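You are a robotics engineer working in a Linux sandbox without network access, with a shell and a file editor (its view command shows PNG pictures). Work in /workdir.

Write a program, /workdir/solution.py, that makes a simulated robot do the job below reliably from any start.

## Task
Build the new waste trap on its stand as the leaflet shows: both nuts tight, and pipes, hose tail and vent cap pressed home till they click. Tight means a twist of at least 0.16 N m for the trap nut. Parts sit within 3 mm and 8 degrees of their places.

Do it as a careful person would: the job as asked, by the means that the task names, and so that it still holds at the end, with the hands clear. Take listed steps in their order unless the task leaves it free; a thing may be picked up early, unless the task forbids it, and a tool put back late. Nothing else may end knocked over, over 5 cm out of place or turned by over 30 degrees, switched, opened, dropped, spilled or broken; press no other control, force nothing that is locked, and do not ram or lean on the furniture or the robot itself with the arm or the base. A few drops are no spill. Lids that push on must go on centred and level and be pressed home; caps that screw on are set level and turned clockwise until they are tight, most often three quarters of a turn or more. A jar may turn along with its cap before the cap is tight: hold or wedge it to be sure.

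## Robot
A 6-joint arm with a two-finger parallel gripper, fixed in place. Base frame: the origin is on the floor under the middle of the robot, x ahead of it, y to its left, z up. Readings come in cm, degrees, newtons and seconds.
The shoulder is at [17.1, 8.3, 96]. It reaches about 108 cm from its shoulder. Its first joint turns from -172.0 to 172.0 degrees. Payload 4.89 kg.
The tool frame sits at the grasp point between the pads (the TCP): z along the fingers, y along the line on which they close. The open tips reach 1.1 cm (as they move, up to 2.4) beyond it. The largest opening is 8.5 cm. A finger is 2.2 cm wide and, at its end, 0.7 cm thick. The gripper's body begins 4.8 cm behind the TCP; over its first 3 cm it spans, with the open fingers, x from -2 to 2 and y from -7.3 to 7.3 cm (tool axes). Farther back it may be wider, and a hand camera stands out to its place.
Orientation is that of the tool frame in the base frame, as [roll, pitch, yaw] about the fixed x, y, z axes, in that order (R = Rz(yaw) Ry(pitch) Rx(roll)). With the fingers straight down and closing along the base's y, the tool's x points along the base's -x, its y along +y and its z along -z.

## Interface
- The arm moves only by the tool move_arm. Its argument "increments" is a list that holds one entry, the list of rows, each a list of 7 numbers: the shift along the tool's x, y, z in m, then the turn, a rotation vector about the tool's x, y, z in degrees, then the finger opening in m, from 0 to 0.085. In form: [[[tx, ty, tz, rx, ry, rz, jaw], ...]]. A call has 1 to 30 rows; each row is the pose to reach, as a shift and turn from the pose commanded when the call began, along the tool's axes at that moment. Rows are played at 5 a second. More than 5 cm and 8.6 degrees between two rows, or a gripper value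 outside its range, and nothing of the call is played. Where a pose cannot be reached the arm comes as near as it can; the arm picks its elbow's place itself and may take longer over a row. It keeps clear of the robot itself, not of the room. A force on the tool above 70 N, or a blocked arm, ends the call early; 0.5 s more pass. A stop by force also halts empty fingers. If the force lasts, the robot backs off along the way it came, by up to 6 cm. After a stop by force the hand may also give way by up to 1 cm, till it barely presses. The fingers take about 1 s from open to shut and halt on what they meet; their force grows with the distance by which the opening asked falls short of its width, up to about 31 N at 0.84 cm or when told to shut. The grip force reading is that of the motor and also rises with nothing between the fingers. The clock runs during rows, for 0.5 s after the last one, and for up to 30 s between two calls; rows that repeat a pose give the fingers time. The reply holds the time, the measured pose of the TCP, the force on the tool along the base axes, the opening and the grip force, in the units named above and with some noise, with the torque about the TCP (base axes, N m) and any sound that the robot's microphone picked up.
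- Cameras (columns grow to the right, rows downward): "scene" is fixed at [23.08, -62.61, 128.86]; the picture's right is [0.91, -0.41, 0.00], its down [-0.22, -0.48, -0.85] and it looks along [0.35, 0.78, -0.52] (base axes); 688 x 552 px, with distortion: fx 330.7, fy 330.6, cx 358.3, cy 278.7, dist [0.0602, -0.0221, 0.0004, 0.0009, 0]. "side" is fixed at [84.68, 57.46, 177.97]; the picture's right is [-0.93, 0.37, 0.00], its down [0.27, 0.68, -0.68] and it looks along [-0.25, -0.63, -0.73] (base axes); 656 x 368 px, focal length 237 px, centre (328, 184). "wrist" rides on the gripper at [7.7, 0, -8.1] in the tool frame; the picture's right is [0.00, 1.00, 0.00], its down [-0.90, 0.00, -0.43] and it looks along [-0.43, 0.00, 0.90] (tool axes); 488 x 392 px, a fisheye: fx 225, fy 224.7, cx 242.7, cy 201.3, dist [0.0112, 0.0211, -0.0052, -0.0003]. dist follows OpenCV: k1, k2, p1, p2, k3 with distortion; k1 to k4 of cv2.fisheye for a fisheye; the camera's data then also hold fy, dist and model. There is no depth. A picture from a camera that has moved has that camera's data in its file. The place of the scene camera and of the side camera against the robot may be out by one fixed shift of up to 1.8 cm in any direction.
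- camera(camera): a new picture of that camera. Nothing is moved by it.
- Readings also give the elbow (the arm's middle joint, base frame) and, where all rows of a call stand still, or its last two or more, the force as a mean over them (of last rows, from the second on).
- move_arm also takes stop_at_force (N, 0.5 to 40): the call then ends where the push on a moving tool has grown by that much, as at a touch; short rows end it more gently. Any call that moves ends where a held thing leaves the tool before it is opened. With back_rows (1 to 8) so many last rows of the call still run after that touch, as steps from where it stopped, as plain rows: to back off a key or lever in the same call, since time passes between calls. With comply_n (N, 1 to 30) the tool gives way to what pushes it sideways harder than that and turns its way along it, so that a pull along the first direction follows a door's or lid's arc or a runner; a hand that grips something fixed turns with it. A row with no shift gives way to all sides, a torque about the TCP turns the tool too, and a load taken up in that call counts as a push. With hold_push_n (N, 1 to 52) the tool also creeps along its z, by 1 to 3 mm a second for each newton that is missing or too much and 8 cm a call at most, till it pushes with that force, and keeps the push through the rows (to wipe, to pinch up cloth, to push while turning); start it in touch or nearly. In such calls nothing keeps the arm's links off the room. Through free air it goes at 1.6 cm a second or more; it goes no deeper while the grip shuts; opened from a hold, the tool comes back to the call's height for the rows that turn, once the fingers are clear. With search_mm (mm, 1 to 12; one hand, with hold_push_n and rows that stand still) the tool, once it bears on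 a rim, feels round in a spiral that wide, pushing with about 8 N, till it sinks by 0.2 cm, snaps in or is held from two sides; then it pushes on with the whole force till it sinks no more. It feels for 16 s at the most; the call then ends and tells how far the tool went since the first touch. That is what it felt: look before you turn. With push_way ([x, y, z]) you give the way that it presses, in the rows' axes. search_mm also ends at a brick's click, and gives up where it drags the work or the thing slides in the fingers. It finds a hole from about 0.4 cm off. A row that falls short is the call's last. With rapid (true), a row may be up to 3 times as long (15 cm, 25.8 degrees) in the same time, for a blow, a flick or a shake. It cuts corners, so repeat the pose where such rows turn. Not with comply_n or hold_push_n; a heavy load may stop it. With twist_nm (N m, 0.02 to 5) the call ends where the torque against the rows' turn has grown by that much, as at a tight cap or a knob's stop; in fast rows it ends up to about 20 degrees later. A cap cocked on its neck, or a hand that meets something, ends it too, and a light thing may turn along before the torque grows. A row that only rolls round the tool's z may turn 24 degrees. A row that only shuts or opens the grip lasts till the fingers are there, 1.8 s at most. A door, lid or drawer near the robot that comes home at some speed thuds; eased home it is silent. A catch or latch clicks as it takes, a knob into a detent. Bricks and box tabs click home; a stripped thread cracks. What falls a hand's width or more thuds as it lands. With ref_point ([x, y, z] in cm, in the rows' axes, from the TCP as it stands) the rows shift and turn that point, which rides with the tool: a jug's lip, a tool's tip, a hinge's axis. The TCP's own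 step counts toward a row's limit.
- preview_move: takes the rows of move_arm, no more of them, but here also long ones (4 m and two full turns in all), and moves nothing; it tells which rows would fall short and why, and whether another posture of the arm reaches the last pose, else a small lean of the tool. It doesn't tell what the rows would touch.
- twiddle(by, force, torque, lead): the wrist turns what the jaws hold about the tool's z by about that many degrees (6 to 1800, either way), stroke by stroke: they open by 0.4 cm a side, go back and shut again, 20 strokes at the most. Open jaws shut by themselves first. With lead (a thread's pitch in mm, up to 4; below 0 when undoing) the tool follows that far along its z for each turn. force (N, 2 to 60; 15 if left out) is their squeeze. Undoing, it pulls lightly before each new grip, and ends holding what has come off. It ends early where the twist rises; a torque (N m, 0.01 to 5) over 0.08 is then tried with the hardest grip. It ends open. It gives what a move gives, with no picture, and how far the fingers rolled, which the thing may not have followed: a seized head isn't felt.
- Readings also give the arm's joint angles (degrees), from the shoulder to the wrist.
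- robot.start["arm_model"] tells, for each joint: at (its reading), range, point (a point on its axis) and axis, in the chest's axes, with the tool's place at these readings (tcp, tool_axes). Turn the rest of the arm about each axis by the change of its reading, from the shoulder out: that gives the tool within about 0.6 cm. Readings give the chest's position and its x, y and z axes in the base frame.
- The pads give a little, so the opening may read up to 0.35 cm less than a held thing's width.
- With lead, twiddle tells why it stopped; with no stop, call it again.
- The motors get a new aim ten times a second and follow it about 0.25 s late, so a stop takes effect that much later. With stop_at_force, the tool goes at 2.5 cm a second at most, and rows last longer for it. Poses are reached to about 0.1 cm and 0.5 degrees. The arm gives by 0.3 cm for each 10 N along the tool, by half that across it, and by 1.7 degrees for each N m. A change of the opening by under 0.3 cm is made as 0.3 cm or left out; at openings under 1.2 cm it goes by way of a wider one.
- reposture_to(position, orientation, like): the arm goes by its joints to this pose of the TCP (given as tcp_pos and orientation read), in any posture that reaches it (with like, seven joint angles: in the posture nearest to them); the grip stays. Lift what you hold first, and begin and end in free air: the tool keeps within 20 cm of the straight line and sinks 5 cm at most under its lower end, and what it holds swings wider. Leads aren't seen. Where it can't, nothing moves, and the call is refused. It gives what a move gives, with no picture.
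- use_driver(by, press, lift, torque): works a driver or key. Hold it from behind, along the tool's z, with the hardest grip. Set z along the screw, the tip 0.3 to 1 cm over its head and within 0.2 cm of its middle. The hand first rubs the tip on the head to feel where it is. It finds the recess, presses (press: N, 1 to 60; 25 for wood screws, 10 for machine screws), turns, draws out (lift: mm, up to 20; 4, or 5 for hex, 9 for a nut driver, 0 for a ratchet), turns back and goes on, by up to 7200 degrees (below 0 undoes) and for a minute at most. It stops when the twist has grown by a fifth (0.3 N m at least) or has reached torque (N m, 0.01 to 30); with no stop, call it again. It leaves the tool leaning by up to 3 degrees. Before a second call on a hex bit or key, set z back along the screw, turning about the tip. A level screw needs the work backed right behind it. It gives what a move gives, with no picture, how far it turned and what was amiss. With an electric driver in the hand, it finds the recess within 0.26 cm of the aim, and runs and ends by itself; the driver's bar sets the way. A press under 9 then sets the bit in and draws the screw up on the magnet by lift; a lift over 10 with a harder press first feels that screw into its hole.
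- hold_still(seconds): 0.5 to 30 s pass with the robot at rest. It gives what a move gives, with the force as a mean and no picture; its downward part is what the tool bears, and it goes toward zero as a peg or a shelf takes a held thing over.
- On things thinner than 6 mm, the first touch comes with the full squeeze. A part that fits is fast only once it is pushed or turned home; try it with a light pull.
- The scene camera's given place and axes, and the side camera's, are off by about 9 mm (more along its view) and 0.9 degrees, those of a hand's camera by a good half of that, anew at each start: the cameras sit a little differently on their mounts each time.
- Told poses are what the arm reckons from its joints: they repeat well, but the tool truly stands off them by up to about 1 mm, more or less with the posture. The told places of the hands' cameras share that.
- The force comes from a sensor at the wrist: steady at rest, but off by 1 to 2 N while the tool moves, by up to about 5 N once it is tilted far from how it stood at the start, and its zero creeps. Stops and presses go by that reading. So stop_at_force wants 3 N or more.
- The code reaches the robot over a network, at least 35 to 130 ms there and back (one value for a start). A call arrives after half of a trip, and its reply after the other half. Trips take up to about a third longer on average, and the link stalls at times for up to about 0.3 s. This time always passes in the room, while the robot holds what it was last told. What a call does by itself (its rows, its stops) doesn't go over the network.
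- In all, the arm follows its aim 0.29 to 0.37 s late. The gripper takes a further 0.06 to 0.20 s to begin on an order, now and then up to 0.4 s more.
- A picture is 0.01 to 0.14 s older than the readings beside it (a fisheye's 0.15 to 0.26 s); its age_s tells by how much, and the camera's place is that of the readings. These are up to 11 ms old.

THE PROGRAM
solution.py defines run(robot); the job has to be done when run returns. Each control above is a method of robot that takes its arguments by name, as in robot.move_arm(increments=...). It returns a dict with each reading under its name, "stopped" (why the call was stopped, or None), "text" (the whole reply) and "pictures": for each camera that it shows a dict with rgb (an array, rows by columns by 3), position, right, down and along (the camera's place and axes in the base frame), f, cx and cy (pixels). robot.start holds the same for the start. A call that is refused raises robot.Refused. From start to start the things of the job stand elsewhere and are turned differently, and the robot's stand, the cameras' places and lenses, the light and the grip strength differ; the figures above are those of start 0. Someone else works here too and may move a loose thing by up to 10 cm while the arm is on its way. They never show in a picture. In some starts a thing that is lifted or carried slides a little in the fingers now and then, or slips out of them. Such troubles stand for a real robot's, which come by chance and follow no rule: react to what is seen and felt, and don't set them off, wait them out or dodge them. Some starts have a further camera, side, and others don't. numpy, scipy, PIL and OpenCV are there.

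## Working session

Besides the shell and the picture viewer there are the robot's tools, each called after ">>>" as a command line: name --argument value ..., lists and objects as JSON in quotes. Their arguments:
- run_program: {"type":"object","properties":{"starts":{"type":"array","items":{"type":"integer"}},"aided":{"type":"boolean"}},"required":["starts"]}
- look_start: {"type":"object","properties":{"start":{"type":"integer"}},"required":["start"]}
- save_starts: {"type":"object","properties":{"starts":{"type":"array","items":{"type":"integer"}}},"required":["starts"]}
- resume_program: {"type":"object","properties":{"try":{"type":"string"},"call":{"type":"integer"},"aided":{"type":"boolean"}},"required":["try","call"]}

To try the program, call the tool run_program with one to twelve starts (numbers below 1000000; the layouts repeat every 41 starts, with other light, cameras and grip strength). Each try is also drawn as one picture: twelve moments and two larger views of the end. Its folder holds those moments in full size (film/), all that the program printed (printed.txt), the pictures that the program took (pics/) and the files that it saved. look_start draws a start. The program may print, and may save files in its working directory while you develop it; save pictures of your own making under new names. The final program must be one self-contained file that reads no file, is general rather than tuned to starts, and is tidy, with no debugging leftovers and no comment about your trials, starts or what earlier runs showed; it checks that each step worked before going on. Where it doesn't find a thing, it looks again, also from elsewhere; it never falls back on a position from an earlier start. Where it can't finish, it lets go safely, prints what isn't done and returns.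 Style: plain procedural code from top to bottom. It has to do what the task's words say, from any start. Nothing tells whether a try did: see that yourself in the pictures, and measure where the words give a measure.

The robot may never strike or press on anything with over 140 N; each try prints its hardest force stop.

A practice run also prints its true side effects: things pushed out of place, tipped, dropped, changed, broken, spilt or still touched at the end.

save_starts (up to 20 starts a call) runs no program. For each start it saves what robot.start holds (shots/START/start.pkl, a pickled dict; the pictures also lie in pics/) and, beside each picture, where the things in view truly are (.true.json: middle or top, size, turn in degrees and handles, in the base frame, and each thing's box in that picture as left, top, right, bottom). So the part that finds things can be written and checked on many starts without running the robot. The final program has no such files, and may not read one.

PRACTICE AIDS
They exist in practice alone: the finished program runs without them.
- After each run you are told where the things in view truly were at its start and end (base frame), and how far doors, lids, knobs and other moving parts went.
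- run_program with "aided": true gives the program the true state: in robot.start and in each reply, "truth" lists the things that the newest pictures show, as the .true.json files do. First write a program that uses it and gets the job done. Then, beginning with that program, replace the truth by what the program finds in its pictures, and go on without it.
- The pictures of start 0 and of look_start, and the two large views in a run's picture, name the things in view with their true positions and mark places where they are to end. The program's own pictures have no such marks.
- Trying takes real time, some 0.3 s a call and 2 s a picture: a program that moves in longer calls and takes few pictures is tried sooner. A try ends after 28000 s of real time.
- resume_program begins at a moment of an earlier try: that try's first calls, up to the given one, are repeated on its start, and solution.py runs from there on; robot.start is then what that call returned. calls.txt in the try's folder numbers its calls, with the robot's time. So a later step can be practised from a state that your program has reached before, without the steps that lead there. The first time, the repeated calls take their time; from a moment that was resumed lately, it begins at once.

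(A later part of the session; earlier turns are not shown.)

```bash
cd /workdir && sed -n 1190,1560p solution.py
```

```text
def on_the_brink(part):
    """Whether a round part lies so near a drop that a jolt could set it rolling over it."""
    way = np.cross(part.pose[1][:, 2], Z)
    floors = floor_under(middle_of(part) + np.outer([0, -1.1, 1.1], way))
    return not part.kind.rolls and np.linalg.norm(way) > 0.99 and floors.min() < min(floors[0], job.board.pose[0][2])


def stranded_parts():
    """The far-off parts that the arm could not take across the trap as it will stand when their turn comes."""
    now, stranded = (job.built, job.loose), []
    for step in steps_left():
        part = next((part for part in job.loose if part.name == step.name), None)
        if part and np.linalg.norm((middle_of(part) - job.arm.base)[:2]) > 85 and not plan_grasp(part, step):
            stranded.append(part)
        job.built, job.loose = job.built + [new_thing(step.name, seat_of(step))], without(job.loose, part)
    job.built, job.loose = now
    return stranded


# ---------------------------------------------------------------- moving about and looking

def go(pose, step=4.5, rest=1):
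    """Moves straight to a tool pose and makes sure that it got there."""
    if not reachable(pose, 0):
        raise Trouble("a pose is out of reach")
    for _ in range(3):
        reply = move(pose, step, rest=rest)
        if reply["stopped"] and not came_free(reply):
            raise Trouble("the hand met something on its way")
        if alike(job.pose, pose, 0.5, 3):
            return
    raise Trouble("the hand did not get where it should")


def travel(goal):
    """Goes to a tool pose by a way that is clear, and comes to rest there."""
    load = placed(job.held.kind.points[::5], job.hold) if job.held else np.zeros((0, 3))
    route = find_route(job.pose, goal, max(job.width, job.jaw), surroundings(but=job.held), load)
    if route is None:
        raise Trouble("there is no clear way")
    for pose in route[:-1]:
        if min(np.linalg.norm(pose[0] - end[0]) + np.abs(pose[1] - end[1]).max() for end in (job.pose, goal)) > 0.1:
            go(pose, rest=0)
    go(goal, rest=3)


def view_from(pose):
    travel(pose)
    if job.jaw < 8.5:
        set_jaw(8.5, 3)
    return take_view()


def look_at(spot, count=2, but=None):
    views = [view_from(pose) for pose in viewpoints(spot, count, but)]
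    if not views:
        raise Trouble("there is no place to look from")
    return views


SURVEY = [(0, -28, 0, 0, 12), (4, -28, 80, 0, 0), (4, 0, 80, 15, 0), (3, 0, 140, 0, 0), (4, 28, 80, 0, 0),
          (0, 28, 0, 0, 12), (4, 28, -80, 0, 0), (4, 0, -80, -15, 0), (4, -28, -80, 0, 0), (1, 0, 0, 0, -18)]


def survey_poses(extra_spin=0):
    """Tool poses from which the pictures cover the whole board; SURVEY gives x and y on it, the spin and the lean."""
    poses = []
    for x, y, spin, *lean in SURVEY:
        target = placed(np.array([x, y, 0]), job.board.pose)
        rots = [turn(np.cross(outward(target), Z) * out + [*lean, 0]) @ turn(Z * (spin + extra_spin)) @ DOWN
                for out in range(0, 45, 5)]
        options = [(target - rot @ (unit([-0.33, 0, 0.94]) * distance + CAMERA), rot)
                   for distance in (29, 34, 39) for rot in rots]
        poses += itertools.islice(itertools.compress(options, clearance(options, 8.5, surroundings()) > 3), 1)
    return poses


def forget_colours(views):
    for view in views:
        view.hand = view.signs = None


def learn_the_bench():
    """Finds the board, the stand, the leaflet and the parts, and with them how the camera really sits on the hand."""
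    overview, height = [view_of(job.robot.start["pictures"]["wrist"], job.pose, job.width)], job.pose[0][2]
    for x, y in ((52, 15), (60, -25), (55, 45), (70, 5)):
        go((np.array([x, y, height]), DOWN), rest=3)
        overview.append(take_view())
        job.board = find_board(overview)
        if job.board:
            break
    else:
        raise Trouble("the work board is not in sight")
    board, views = ([job.board], (5, 5, 2, 1e-3, 1e-3, 5)), []
    fit([([job.board], (3, 3, 1e-4, 1e-3, 1e-3, 3))], overview, (10, 7, 5))
    for extra_spin in (0, 25):
        views += [view_from(pose) for pose in survey_poses(extra_spin)]
        fit([board], views, (20, 14, 10, 7, 5, 4, 3), with_camera=True)
        forget_colours(views)
        job.stand = find_stand(views)
        if job.stand:
            break
    else:
        raise Trouble("the stand is not in sight")
    bodies, job.built = [board, ([job.stand], (1, 1, 1, 1e-3, 1e-3, 5))], [job.stand]
    fit(bodies, views, (10, 7, 5, 4, 3, 2), with_camera=True)
    job.leaflet = find_leaflet(views)
    close = look_at(job.stand.pose[0], 4)
    fit(bodies, views + close, (3, 2, 1.5, 1.5, 1.5), with_camera=True)
    job.board.pose[0][2], job.stand_spot = job.stand.pose[0][2] - STAND_HEIGHT, job.stand.pose[0]
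    forget_colours(views)
    job.loose = find_parts(names_left(), views, surroundings(), placed(X * 4, job.board.pose), 23, 47)
    if not names_left(job.loose):
        for view in views:
            view.signs = {colour: sign * ~covered(view, surroundings()) for colour, sign in colour_signs(view).items()}
        job.bare_bench = views


def review(views, target):
    """Brings what is known of the loose parts around the target up to date."""
    centre, sure = middle_of(target), []
    for part in [part for part in job.loose if np.linalg.norm(middle_of(part) - centre) < 14]:
        others = surroundings(but=part)
        share, seen, _ = agreement(part, views, others)
        if part is target or (seen > 40 and share < 0.5):
            better = resettle(part, views, others)
            if rating(better) < 0.655:
                job.loose = without(job.loose, part)
                continue
            part.pose = better.pose
        sure.append(part)
    if not any(part is target for part in sure):
        for part in find_parts(names_left(sure), views, surroundings(), centre, 14, 14):
            part = resettle(part, views, surroundings())
            twins = [twin for twin in job.loose if twin.name == part.name]
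            if len(twins) < names_left().count(part.name) and rating(part) > 0.655:
                job.loose.append(part)
            elif rating(part) > 0.77 and part.merit > 10:
                twin = min(twins, key=lambda twin: any(twin is other for other in sure))
                job.loose = without(job.loose, twin) + [part]


def search_bench(name, near, ruled_out):
    """Looks over the bench again for the parts that are missing, first near where one was last known."""
    views = []
    poses = survey_poses(job.searches * 25 % 75 - 25)
    job.searches += 1
    for pose in sorted(poses, key=lambda pose: np.linalg.norm(placed(Z * 20, pose) - near)):
        views.append(view_from(pose))
        if len(views) in (4, len(poses)):
            for part in list(job.loose):
                share, seen, _ = agreement(part, views, surroundings(but=part))
                if seen > 40 and share < 0.35:
                    job.loose = without(job.loose, part)
            centre = placed(X * 10, job.board.pose)
            found = find_parts(names_left(job.loose), views, surroundings() + ruled_out, centre, 29, 58)
            job.loose += [part for part in found if viewpoints(middle_of(part), 1)]
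            if name not in names_left(job.loose):
                return


def search_trap(name):
    """Looks whether a part has come to rest on top of what is built."""
    views, others, guesses = look_at(job.stand.pose[0] + Z * 4, 3), surroundings(), []
    shape, turns, heights = KINDS[name], rest_shapes(name, False)[0], np.arange(18, -1, -0.25)
    spots = placed(flat_grid(0 * X, 2.4, 12, 1.2).reshape(-1, 3), job.stand.pose)
    for spot, rot in itertools.product(spots, turns[::1 + len(turns) // 7]):
        points = placed(shape.points[::1 + len(shape.points) // 80] - shape.middle, (spot, rot))
        touching = distance_to(points + Z * heights[:, None, None], job.built).min(1) < 0.15
        if touching.any():
            part = new_thing(name, (spot + Z * heights[touching.argmax()] - rot @ shape.middle, rot))
            guesses.append(settle(part, views, others))
    core = skin(shape.solid, 0.5, 0.13)
    guesses = [part for part in guesses if distance_to(placed(core, part.pose), others).min() > -0.08]
    job.loose += sorted([part for part in guesses if rating(part) > 0.77], key=lambda part: -part.merit)[:1]


def locate(name, near):
    """A loose part of that name, the nearest to a spot, with close pictures that bear it out."""
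    searches, ruled_out = 0, []
    over_trap = np.linalg.norm((near - job.stand.pose[0])[:2]) < 14
    for _ in range(8):
        parts = [part for part in job.loose if part.name == name]
        if not parts or (searches < 2 and name in names_left(job.loose)):
            searches += 1
            if searches == (1 if over_trap else 2):
                search_trap(name)
            else:
                search_bench(name, near, ruled_out)
            continue
        part = min(parts, key=lambda part: np.linalg.norm(middle_of(part) - near))
        spot = middle_of(part)
        views = look_at(spot, 2, part)
        review(views, part)
        for other in job.loose:
            if other.name == name and np.linalg.norm(middle_of(other) - spot) < 2.5:
                return other, views
        ruled_out += [part] * (searches > 0)
    raise Trouble(f"no {name} can be found")


def share_built(views):
    """How much of the outline of what is built so far the pictures bear out."""
    shares, counts, _ = np.array([agreement(thing, views, surroundings(but=thing)) for thing in job.built]).T
    return (shares @ counts + 40) / (counts.sum() + 40)


def carry(things, pose):
    """Moves the things as one, so that the first of them gets the pose."""
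    change = compose(pose, invert(things[0].pose))
    for thing in things:
        thing.pose = compose(change, thing.pose)


def follow_stand(views):
    """Fits all that is built so far to the pictures. If it has been moved, its heading is measured anew too."""
    fit([(job.built, (0.5, 0.5, 1e-4, 1e-3, 1e-3, 1e-3))], views, reaches_for(job.stand, views, 0.5), job.loose)
    if share_built(views) < 0.45:
        views = views + [view_from(pose) for pose in survey_poses()[2::3]]
        stand = find_stand(views)
        if stand is None:
            raise Trouble("the stand is not where it was")
        carry(job.built, stand.pose)
    elif np.linalg.norm(job.stand.pose[0] - job.stand_spot) < 0.22:
        return
    views, firm = views + look_at(job.stand.pose[0], 3), copies_of(job.built[:5])
    fit([(firm, (1, 1, 1e-4, 1e-3, 1e-3, 4))], views, (10, 6, 4, 3, 2, 1.5), job.built[5:] + job.loose)
    carry(job.built, firm[0].pose)
    job.stand_spot = job.stand.pose[0]


def check_built():
    """Looks at what is built so far; a part that lies open on top and is no longer there counts as loose again."""
    views = look_at(job.stand.pose[0] + Z * 4 * (len(job.built) > 5), 3)
    follow_stand(views)
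    for index, part in reversed(list(enumerate(job.built))):
        on_top = all(np.linalg.norm((later.pose[0] - part.pose[0])[:2]) > 1 for later in job.built[index + 1:])
        if on_top and part.step and not part.step.sinks:
            found = match(new_thing(part.name, part.pose), views, surroundings(but=part), (0.1, 0.1, 0.1, 2, 2, 2), 0.2)
            if found.seen > 25 and found.share < 0.4:
                job.built, job.loose, part.step = without(job.built, part), job.loose + [part], None


# ---------------------------------------------------------------- taking and setting down

def lower(depth, force=4):
    """Goes straight down until something bears against the hand."""
    move(shifted(job.pose, -Z * depth), 0.12, stop_at_force=force)


def push_down(force, rows):
    play([[0] * 6] * rows, hold_push_n=float(np.clip(force, 1, 52)), push_way=(-job.pose[1][2]).tolist())


def close_in(tool, opening):
    """Moves the open fingers round a part, feeling their way."""
    job.jaw = opening
    go(backed(tool, 3.5))
    move(tool, 0.4, stop_at_force=6)
    if np.linalg.norm(job.pose[0] - tool[0]) > 0.25:
        raise Trouble("the fingers met something on their way in")


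def grip(name, width):
    set_jaw(0, 3)
    if not max(width - 0.5, 0.15) < job.width < width + 0.45:
        raise Trouble(f"the fingers did not close on the {name} as they should")


def release(opening):
    job.held = None
    set_jaw(opening, 3)
    go(backed(job.pose, 5), 1.5)


def take(part, plan, views):
    part.pose, job.jaw, job.handled = plan.pose, plan.widths[1], part
    travel(backed(compose(part.pose, plan.grasp), 6))
    views = views + [take_view()]
    share, seen, _ = agreement(part, views[-1:], surroundings(but=part))
    if seen > 20 and share < 0.42:
        raise Trouble(f"the {part.name} has been moved")
    settle(part, views, surroundings(but=part))
    job.misses.append(compose(part.pose, plan.grasp))
    close_in(job.misses[-1], plan.widths[1])
    grip(part.name, plan.widths[0])
    job.misses.pop()
    job.held, job.hold, job.grip_width, job.widths = part, compose(invert(job.pose), part.pose), job.width, plan.widths
    go(shifted(job.pose, Z * 4), 1, rest=3)
    measure_held(take_view())


def measure_held(view):
    """Finds how the held part lies in the fingers. It may have slid along the pads, which shows best across the
    line of sight. A pipe is too long for a poor match to be trusted."""
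    part, others = job.held, surroundings(but=job.held)
    pads, side = placed(Z * (fingertip(job.width) - 0.8), job.pose), job.pose[1][:, 1]
    across = unit(np.cross(side, pads - camera_of(view)[0]))
    frame = pads, np.array([across, side, np.cross(across, side)]).T

    def rated(shifts, leeway):
        return best_of([new_thing(part.name, shifted(part.pose, shift)) for shift in shifts],
                       functools.partial(match, leeway=(*leeway, 1.2, 3, 1.2), span=0.4, frame=frame), [view], others)

    def has_slid(guess):
        return abs((placed(placed(pads, invert(part.pose)), guess.pose) - pads) @ across) > 0.17

    best = rated([0 * X], (0.1, 0.05, 0.02))
    if best.share < 0.62 or has_slid(best):
        other = rated([0 * X, *(0.5 * spokes(side, 8))], (0.2, 0.1, 0.15))
        if has_slid(other) and other.merit > best.merit + 3 + 0.12 * best.seen and other.share > best.share + 0.15:
            best = other
    if best.share > 0.55 or not part.kind.rolls:
        part.pose, job.hold = best.pose, compose(invert(job.pose), best.pose)
    if best.share < 0.35 and best.seen > 20:
        raise Trouble(f"it is unclear how the {part.name} lies in the fingers")


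def tool_for(goal, lift):
    """The tool pose that holds the part at a height over its goal."""
    return compose(shifted(goal, Z * lift), invert(job.hold))


def set_aside():
    """Puts the held part down on a free spot of the board."""
    goal = best_goal(job.held, invert(job.hold), job.widths, ASIDE, job.pose)
    if goal is None:
        raise Trouble(f"there is no room to put the {job.held.name} down")
    travel(tool_for(goal[1], 4))
    lower(4.6)
    release(job.widths[1])


def move_away(name, near):
    """Takes a part from where it is awkward and puts it down on a free spot. Tells whether that could be done."""
    part, views = locate(name, near)
    plan = plan_grasp(part, ASIDE) or plan_grasp(part, ASIDE, 6)
    if plan:
        take(part, plan, views)
        set_aside()
    return plan is not None


def fetch(step):
    """Takes a part for a step. One that lies awkwardly, or a part in its way, is first put down elsewhere."""
    for _ in range(6):
        near = middle_of(job.handled) if job.handled and job.handled.name == step.name else seat_of(step)[0]
        part, views = locate(step.name, near)
        plan = plan_grasp(part, step)
        if plan and plan.cost < 15:
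            return take(part, plan, views)
        spot = middle_of(part)
        nearby = [other for other in job.loose if np.linalg.norm(middle_of(other) - spot) < 14]
        nearby.sort(key=lambda other: (other is not part, distance_to(spot[None], [other])[0]))
        if not any(move_away(other.name, middle_of(other)) for other in nearby[:3]):
            break
    raise Trouble(f"the {step.name} cannot be taken in a way that suits its place")


def aim(step, rot):
    """The pose that the held part has to reach, from a picture that shows both it and its seat."""
    view = take_view()
    measure_held(view)
    if share_built([view]) < 0.35:
        raise Trouble("the stand has been moved")
    base = built(step.base)
    group = [base] + [part for part in job.built[1:] if part.step.base == step.base and not part.kind.rolls]
    copies = copies_of(group)
    fit([(copies, (0.05, 0.05, 1e-4, 1e-3, 1e-3, 1e-3))], [view], (3, 2, 1.5), without(surroundings(), *group))
```

```bash
cd /workdir && sed -n 1560,1892p solution.py
```

```text
    fit([(copies, (0.05, 0.05, 1e-4, 1e-3, 1e-3, 1e-3))], [view], (3, 2, 1.5), without(surroundings(), *group))
    goal = seat_of(step)[0] + np.clip(0.7 * (copies[0].pose[0] - base.pose[0]), -0.12, 0.12), rot
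    if clearance([tool_for(goal, step.mouth + 0.4)], job.widths[0], surroundings(but=job.held))[0] < 0:
        raise Trouble(f"the {step.name} has shifted in the fingers too much")
    return goal


def height_over(goal):
    return job.held.pose[0][2] - goal[0][2]


def sink(goal, idle):
    """Lowers the held part and pushes it gently for as long as it goes down."""
    lower(height_over(goal) + (0 if job.held.kind.rolls else 0.3))
    before = np.inf
    while 0.15 < height_over(goal) < before - 0.12:
        before = height_over(goal)
        push_down(idle + 7, 5)


def feel_in(step, goal, radius):
    """Sets the held part down on its seat and, while it meets a rim, lifts it and tries a little to each side."""
    offsets = [0 * X] + [radius * level(azimuth) for azimuth in (0, 180, 60, 240, 120, 300)]
    ring = (built("gasket").pose[0] - seat_of(step)[0]) * [1, 1, 0] if step.name == "bowl" else 0 * X
    height, tried = step.mouth + 0.4, 0
    while tried < len(offsets):
        go(tool_for(shifted(goal, offsets[tried] + ring * (height > step.mouth - 0.1)), height), 1, rest=2)
        sink(goal, job.force[2])
        if height_over(goal) < step.drop:
            return
        tried, height = (0 if height_over(goal) < height - 0.75 else tried + 1), height_over(goal) + 0.3
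        go(shifted(job.pose, Z * 0.45), 0.25)


def insert(step):
    """Sets the held part down in its seat."""
    choice = best_goal(job.held, invert(job.hold), job.widths, step, job.pose)
    if choice is None:
        raise Trouble(f"the {step.name} lies in the fingers in a way that does not suit its place")
    travel(tool_for(choice[1], step.mouth + 4))
    goal = aim(step, choice[1][1])
    for radius in (0.1, 0.2, 0.3):
        go(tool_for(goal, step.mouth + 0.8), 1, rest=3)
        goal = aim(step, goal[1])
        feel_in(step, goal, radius)
        if height_over(goal) < step.drop:
            measure_held(take_view())
        if height_over(goal) < step.drop + 0.08:
            return release(job.widths[1])
    raise Trouble(f"the {step.name} does not go into its place")


# ---------------------------------------------------------------- turning, pressing and checking

def spun(pose, angle, part):
    """The pose turned about the upright axis of a part."""
    return nudged(pose, [0, 0, 0, 0, 0, np.radians(angle)], part.pose[0])


def from_above(part, point, opening, sweep=0.0):
    """A tool pose with the fingertips at a point of the part, free to go round the part's axis by sweep."""
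    tips, own, options = placed(np.array(point), part.pose), riders_of(part), []
    for lean, spin in itertools.product((0, 6, 12) if sweep == 0 else (0,), range(0, 360, 10)):
        rot = turn(np.cross(outward(tips), Z) * lean) @ turn(Z * spin) @ DOWN
        tool = tips - rot[:, 2] * fingertip(opening), rot
        poses = [spun(tool, by, part) for by in np.linspace(0, sweep, 5 if sweep else 1)]
        gap = clearance(poses + [backed(tool, 5), backed(poses[-1], 5)], opening, without(surroundings(), *own)).min()
        free = gap > 0 and abs(posture(poses[-1]).roll - posture(tool).roll + sweep) < 90
        if free and clearance([tool], opening, own)[0] > 0:
            beside = abs(rot[:, 1] @ part.pose[1][:, 0]) * bool(part.kind.rolls)
            options.append((strain(tool, gap) + lean / 6 + beside + np.abs(rot - job.pose[1]).max() / 8, tool))
    if not options:
        raise Trouble(f"the {part.name} cannot be reached from above")
    return min(options, key=lambda option: option[0])[1]


def inspect(part, step):
    """Looks at a part that has been let go. Tells whether it sits in its seat, sunk in or not."""
    views = look_at(placed(part.kind.middle * [1, 1, 1.6], part.pose), 2 + bool(part.kind.rolls), part)
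    follow_stand(views)
    others, seat, depths = surroundings(but=part), seat_of(step)[0], np.arange(0, step.sinks + 0.01, 0.45)
    best = best_of([new_thing(part.name, (seat - Z * depth, part.pose[1])) for depth in depths],
                   functools.partial(match, leeway=(0.2, 0.2, 0.2, 3, 3, 6), span=0.4), views, others)
    if best.share < 0.6:
        other = best_of(jostled(best, 0.6, 15), match, views, others)
        best = other if other.merit > 1.2 * best.merit + 4 else best
    part.pose, tilt = best.pose, angle_between(best.pose[1][:, 2], Z)
    off = placed(Z * part.kind.middle[2], part.pose) - seat - Z * part.kind.middle[2]
    return best.share > 0.42 and np.linalg.norm(off[:2]) < 0.25 and -step.sinks - 0.33 < off[2] < 0.3 and tilt < 6.5


def roll_by(angle, **options):
    """Turns the hand about its own axis, clockwise as it looks; returns the reply and how far it turned."""
    before, step = posture(job.pose).roll, 10 if options else 22
    turns = np.linspace(0, angle, int(np.ceil(abs(angle) / step)) + 1)[1:]
    reply = play([[0, 0, 0, 0, 0, by] for by in turns], **options)
    return reply, posture(job.pose).roll - before


def screw_down(nut, step):
    """Turns a nut clockwise, stroke by stroke, until it is tight."""
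    width, stroke, nut.pose = nut.kind.grips[0][2], 300, (nut.pose[0], np.eye(3))
    tool, job.jaw = from_above(nut, Z * 0.7, width + 1, -stroke), width + 1
    travel(backed(tool, 5))
    close_in(tool, width + 1)
    travel_left, sunk = step.sinks - (seat_of(step)[0][2] - nut.pose[0][2]), 0
    for count in range(7):
        grip("nut", width)
        reply, turned = roll_by(stroke, hold_push_n=4 if count < 4 else 8, twist_nm=0.24)
        twist, sunk = abs(play([[0] * 6] * 2)["wrist_torque"][2]), tool[0][2] - job.pose[0][2]
        tight = reply["stopped"] and twist > 0.19
        if tight and sunk < travel_left - 0.45:
            tight, turned = False, turned + roll_by(-max(turned, 1))[1]
        twist -= abs(set_jaw(width + 1)["wrist_torque"][2])
        job.threaded |= sunk > 0.2
        if tight and twist > 0.19:
            return go(backed(job.pose, 5), 1.5)
        if turned > 5:
            roll_by(-turned)
        go(shifted(tool, -Z * np.clip(sunk, 0, travel_left)))
    raise Trouble("a nut does not get tight")


# The inlet pipe carries the hose tail far out on its branch, so it has to be turned more exactly.
YAW_WITHIN = {"inlet pipe": 1.0, "outlet tee": 2.2}


def yaw_error(pipe, step):
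    return wrap(heading(seat_of(step)[1][:, 0]) - heading(pipe.pose[1][:, 0]))


def measure_turn(pipe, step):
    """Looks how far a pipe has to be turned in its socket for its branch to point the right way."""
    group, fits = riders_of(pipe), []
    views, others = look_at(placed(pipe.kind.middle * [1, 1, 1.6], pipe.pose), 3, pipe), without(surroundings(), *group)
    for by in (0, 8, -8, 16, -16, 24, -24, 32, -32):
        copies = copies_of(group)
        carry(copies, spun(pipe.pose, by, pipe))
        fit([(copies, (0.1, 0.1, 0.1, 1, 1, 6))], views, reaches_for(pipe, views, 0.5), others,
            frame=(pipe.pose[0], np.eye(3)))
        merit = sum(agreement(copy, views, others + without(copies, copy))[2] for copy in copies)
        fits.append((merit, wrap(heading(copies[0].pose[1][:, 0]) - heading(pipe.pose[1][:, 0]))))
    carry(group, spun(pipe.pose, max(fits)[1], pipe))
    return yaw_error(pipe, step)


def handle_of(pipe):
    """Where the fingertips hold a pipe to turn it, and the width there."""
    riders = [part.name for part in riders_of(pipe)]
    if pipe.name == "inlet pipe":
        return ((RISER_X, 0, 8), 2.86) if "bowl" in riders else ((0, 0, 7.3), 5.2)
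    return ((0, 0, 7.6), 4.2) if "vent cap" in riders else ((0, 0, 9.3), 2.8)


def turn_pipe(pipe, step, within):
    """Turns a pipe in its socket until its branch points the right way. Tells whether it had to be turned."""
    point, width = handle_of(pipe)
    for attempt in range(5):
        error = measure_turn(pipe, step)
        if abs(error) < within + 0.25 * attempt:
            return attempt > 0
        tool, job.jaw = from_above(pipe, point, width + 1.2, error), width + 1.2
        travel(backed(tool, 5))
        close_in(tool, width + 1.2)
        grip(pipe.name, width)
        before = job.pose
        follow([spun(before, by, pipe) for by in np.linspace(0, error, int(abs(error) / 8) + 2)[1:]], 2, twist_nm=0.8)
        carry(riders_of(pipe), spun(pipe.pose, rotvec_of(job.pose[1] @ before[1].T)[2], pipe))
        release(width + 1.2)
    raise Trouble(f"the {pipe.name} does not turn the right way")


# Where the fingertips press on a part: the jaw's opening and the height on the part.
PRESS_ON = {"inlet pipe": (3.5, 8.6), "outlet tee": (3.3, 9.1), "hose tail": (0, 5.0), "vent cap": (0, 3.1),
            "gasket": (3.5, 0.8), "bowl": (5.8, 4.6)}
CLICKING = ("inlet pipe", "outlet tee", "hose tail", "vent cap")


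def joints_built():
    return [part for part in job.built if part.name in CLICKING]


def press(part, clicks):
    """Presses a part down with the fingertips, harder and harder, until so many joints have clicked."""
    opening, height = PRESS_ON[part.name]
    tool, job.jaw = from_above(part, Z * (height + 0.5), opening), opening
    travel(backed(tool, 4))
    go(shifted(tool, Z * 0.3), 1)
    idle = job.force[2]
    lower(1.6)
    for force in (18, 26, 34, 42):
        if job.clicks < clicks:
            push_down(idle + force, 6)
    if opening:
        push_down(idle + 2, 4)
        set_jaw(opening + 1.2)
    go(backed(tool, 4), 1)


def check_joints():
    """Makes sure that the pipes point the right way and that whatever has come undone is pressed home again."""
    joints = joints_built()
    for _ in range(4):
        follow_stand(look_at(job.stand.pose[0] + Z * 2))
        turned = [turn_pipe(pipe, pipe.step, 1.4 * YAW_WITHIN[pipe.name]) for pipe in joints if pipe.kind.rolls]
        if not any(turned) and job.clicks >= len(joints):
            job.in_doubt = False
            return
        for part in joints:
            if job.clicks < len(joints):
                stack = {"inlet pipe": ("gasket", "bowl"), "outlet tee": ("vent cap",)}.get(part.name, ())
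                press([top for top in job.built if top is part or top.name in stack][-1], len(joints))
    raise Trouble("a joint does not stay home")


def confirm(part, step):
    """Makes sure that a part is in its seat. One that has taken its thread or has clicked must be."""
    fast = job.threaded or job.clicks > len(joints_built())
    if not inspect(part, step) and not fast:
        job.seated = None
        raise Trouble(f"the {part.name} does not sit in its place")


def finish(part, step):
    """Screws down or presses home a part that sits in its seat, as it needs."""
    if part.name == "nut":
        screw_down(part, step)
    if part.kind.rolls:
        turn_pipe(part, step, YAW_WITHIN[part.name])
    if part.name in CLICKING and job.clicks <= len(joints_built()):
        snaps = job.snaps
        press(part, len(joints_built()) + 1)
        if job.snaps == snaps:
            raise Trouble(f"the {part.name} has not clicked")
    if step.sinks:
        confirm(part, step)
    if part.kind.rolls:
        job.in_doubt |= abs(yaw_error(part, step)) > 1.4 * YAW_WITHIN[part.name]
    elif part.name != "gasket":
        part.pose = shifted(seat_of(step), -Z * step.sinks)


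# ---------------------------------------------------------------- the job

def fit_part(step):
    """Does one step of the leaflet, or what is left of it."""
    if job.seated is None:
        at_risk = [part for part in job.loose if part.name != step.name and on_the_brink(part)]
        for part in at_risk or (stranded_parts() if step.name == "inlet pipe" else ()):
            move_away(part.name, middle_of(part))
        fetch(step)
        insert(step)
        job.seated = job.handled
    part = job.seated
    confirm(part, step)
    finish(part, step)
    part.step, job.seated, job.handled, job.misses, job.threaded = step, None, None, [], False
    job.loose, job.built = without(job.loose, part), job.built + [part]
    job.in_doubt |= not steps_left()


def back_off():
    """Gets the hand out of whatever it was doing and puts down what it holds."""
    if not job.held and job.jaw < job.width - 0.2:
        set_jaw(job.width + 0.8, 3)
    ways = [shifted(job.pose, Z * 5), backed(job.pose, 5)]
    gaps = clearance(ways, job.width, surroundings(but=job.held))
    if gaps.max() > -9:
        move(ways[int(gaps[0] == -9 if job.held else gaps[1] > min(gaps[0], 0.5))], 1)
    if job.held:
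        set_aside()


def recover(thorough):
    """After trouble: finds the part that was last handled and checks what is built.
    If thorough, a part that lies amiss on the stand is taken off first."""
    back_off()
    part = job.handled
    if part and job.seated is None and any(part is other for other in job.loose):
        review(look_at(middle_of(part), 3, part), part)
        if thorough and any(part is other for other in job.loose) and middle_of(part)[2] > job.stand.pose[0][2] - 1:
            move_away(part.name, middle_of(part))
    check_built()


def build():
    troubles, troubled = 0, False
    while steps_left() or job.in_doubt:
        try:
            if troubled:
                recover(troubles > 1)
            troubled = False
            if job.in_doubt and job.seated is None:
                check_joints()
            if steps_left():
                fit_part(steps_left()[0])
                troubles = 0
        except (Trouble, job.robot.Refused) as trouble:
            print(f"Trying again: {trouble}.")
            troubles, troubled = troubles + 1, True
            job.troubles += 1
            if troubles > 11 or job.troubles > 50 or job.searches > 12:
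                raise Trouble("too many tries have failed") from trouble


def withdraw():
    """Lets go of whatever is held and lifts the hand clear of the work."""
    try:
        back_off()
    except (Trouble, job.robot.Refused):
        if job.held:
            lower(30)
            release(job.widths[1])
    travel(perch(shifted(job.pose, -outward(job.pose[0]) * 12), BENCH_HEIGHT + 36, True))


def run(robot):
    vars(job).update(robot=robot, board=None, leaflet=None, built=[], loose=[], held=None, handled=None, seated=None,
                     misses=[], threaded=False, clicks=0, snaps=0, in_doubt=False, searches=0, troubles=0, jaw=8.5,
                     camera_error=(np.zeros(3), np.eye(3)), tints=[(-0.39, -0.03), (0.22, -0.42)], bare_bench=[])
    measure_arm(robot.start)
    note(robot.start)
    try:
        learn_the_bench()
        build()
        print("The trap is built.")
    except (Trouble, robot.Refused) as trouble:
        undone = ", ".join(step.title for step in steps_left()) or "a joint is not home"
        print(f"Stopped: {trouble}. Not done: {undone}.")
    try:
        withdraw()
    except (Trouble, robot.Refused) as trouble:
        print(f"The hand stays where it is: {trouble}.")
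```

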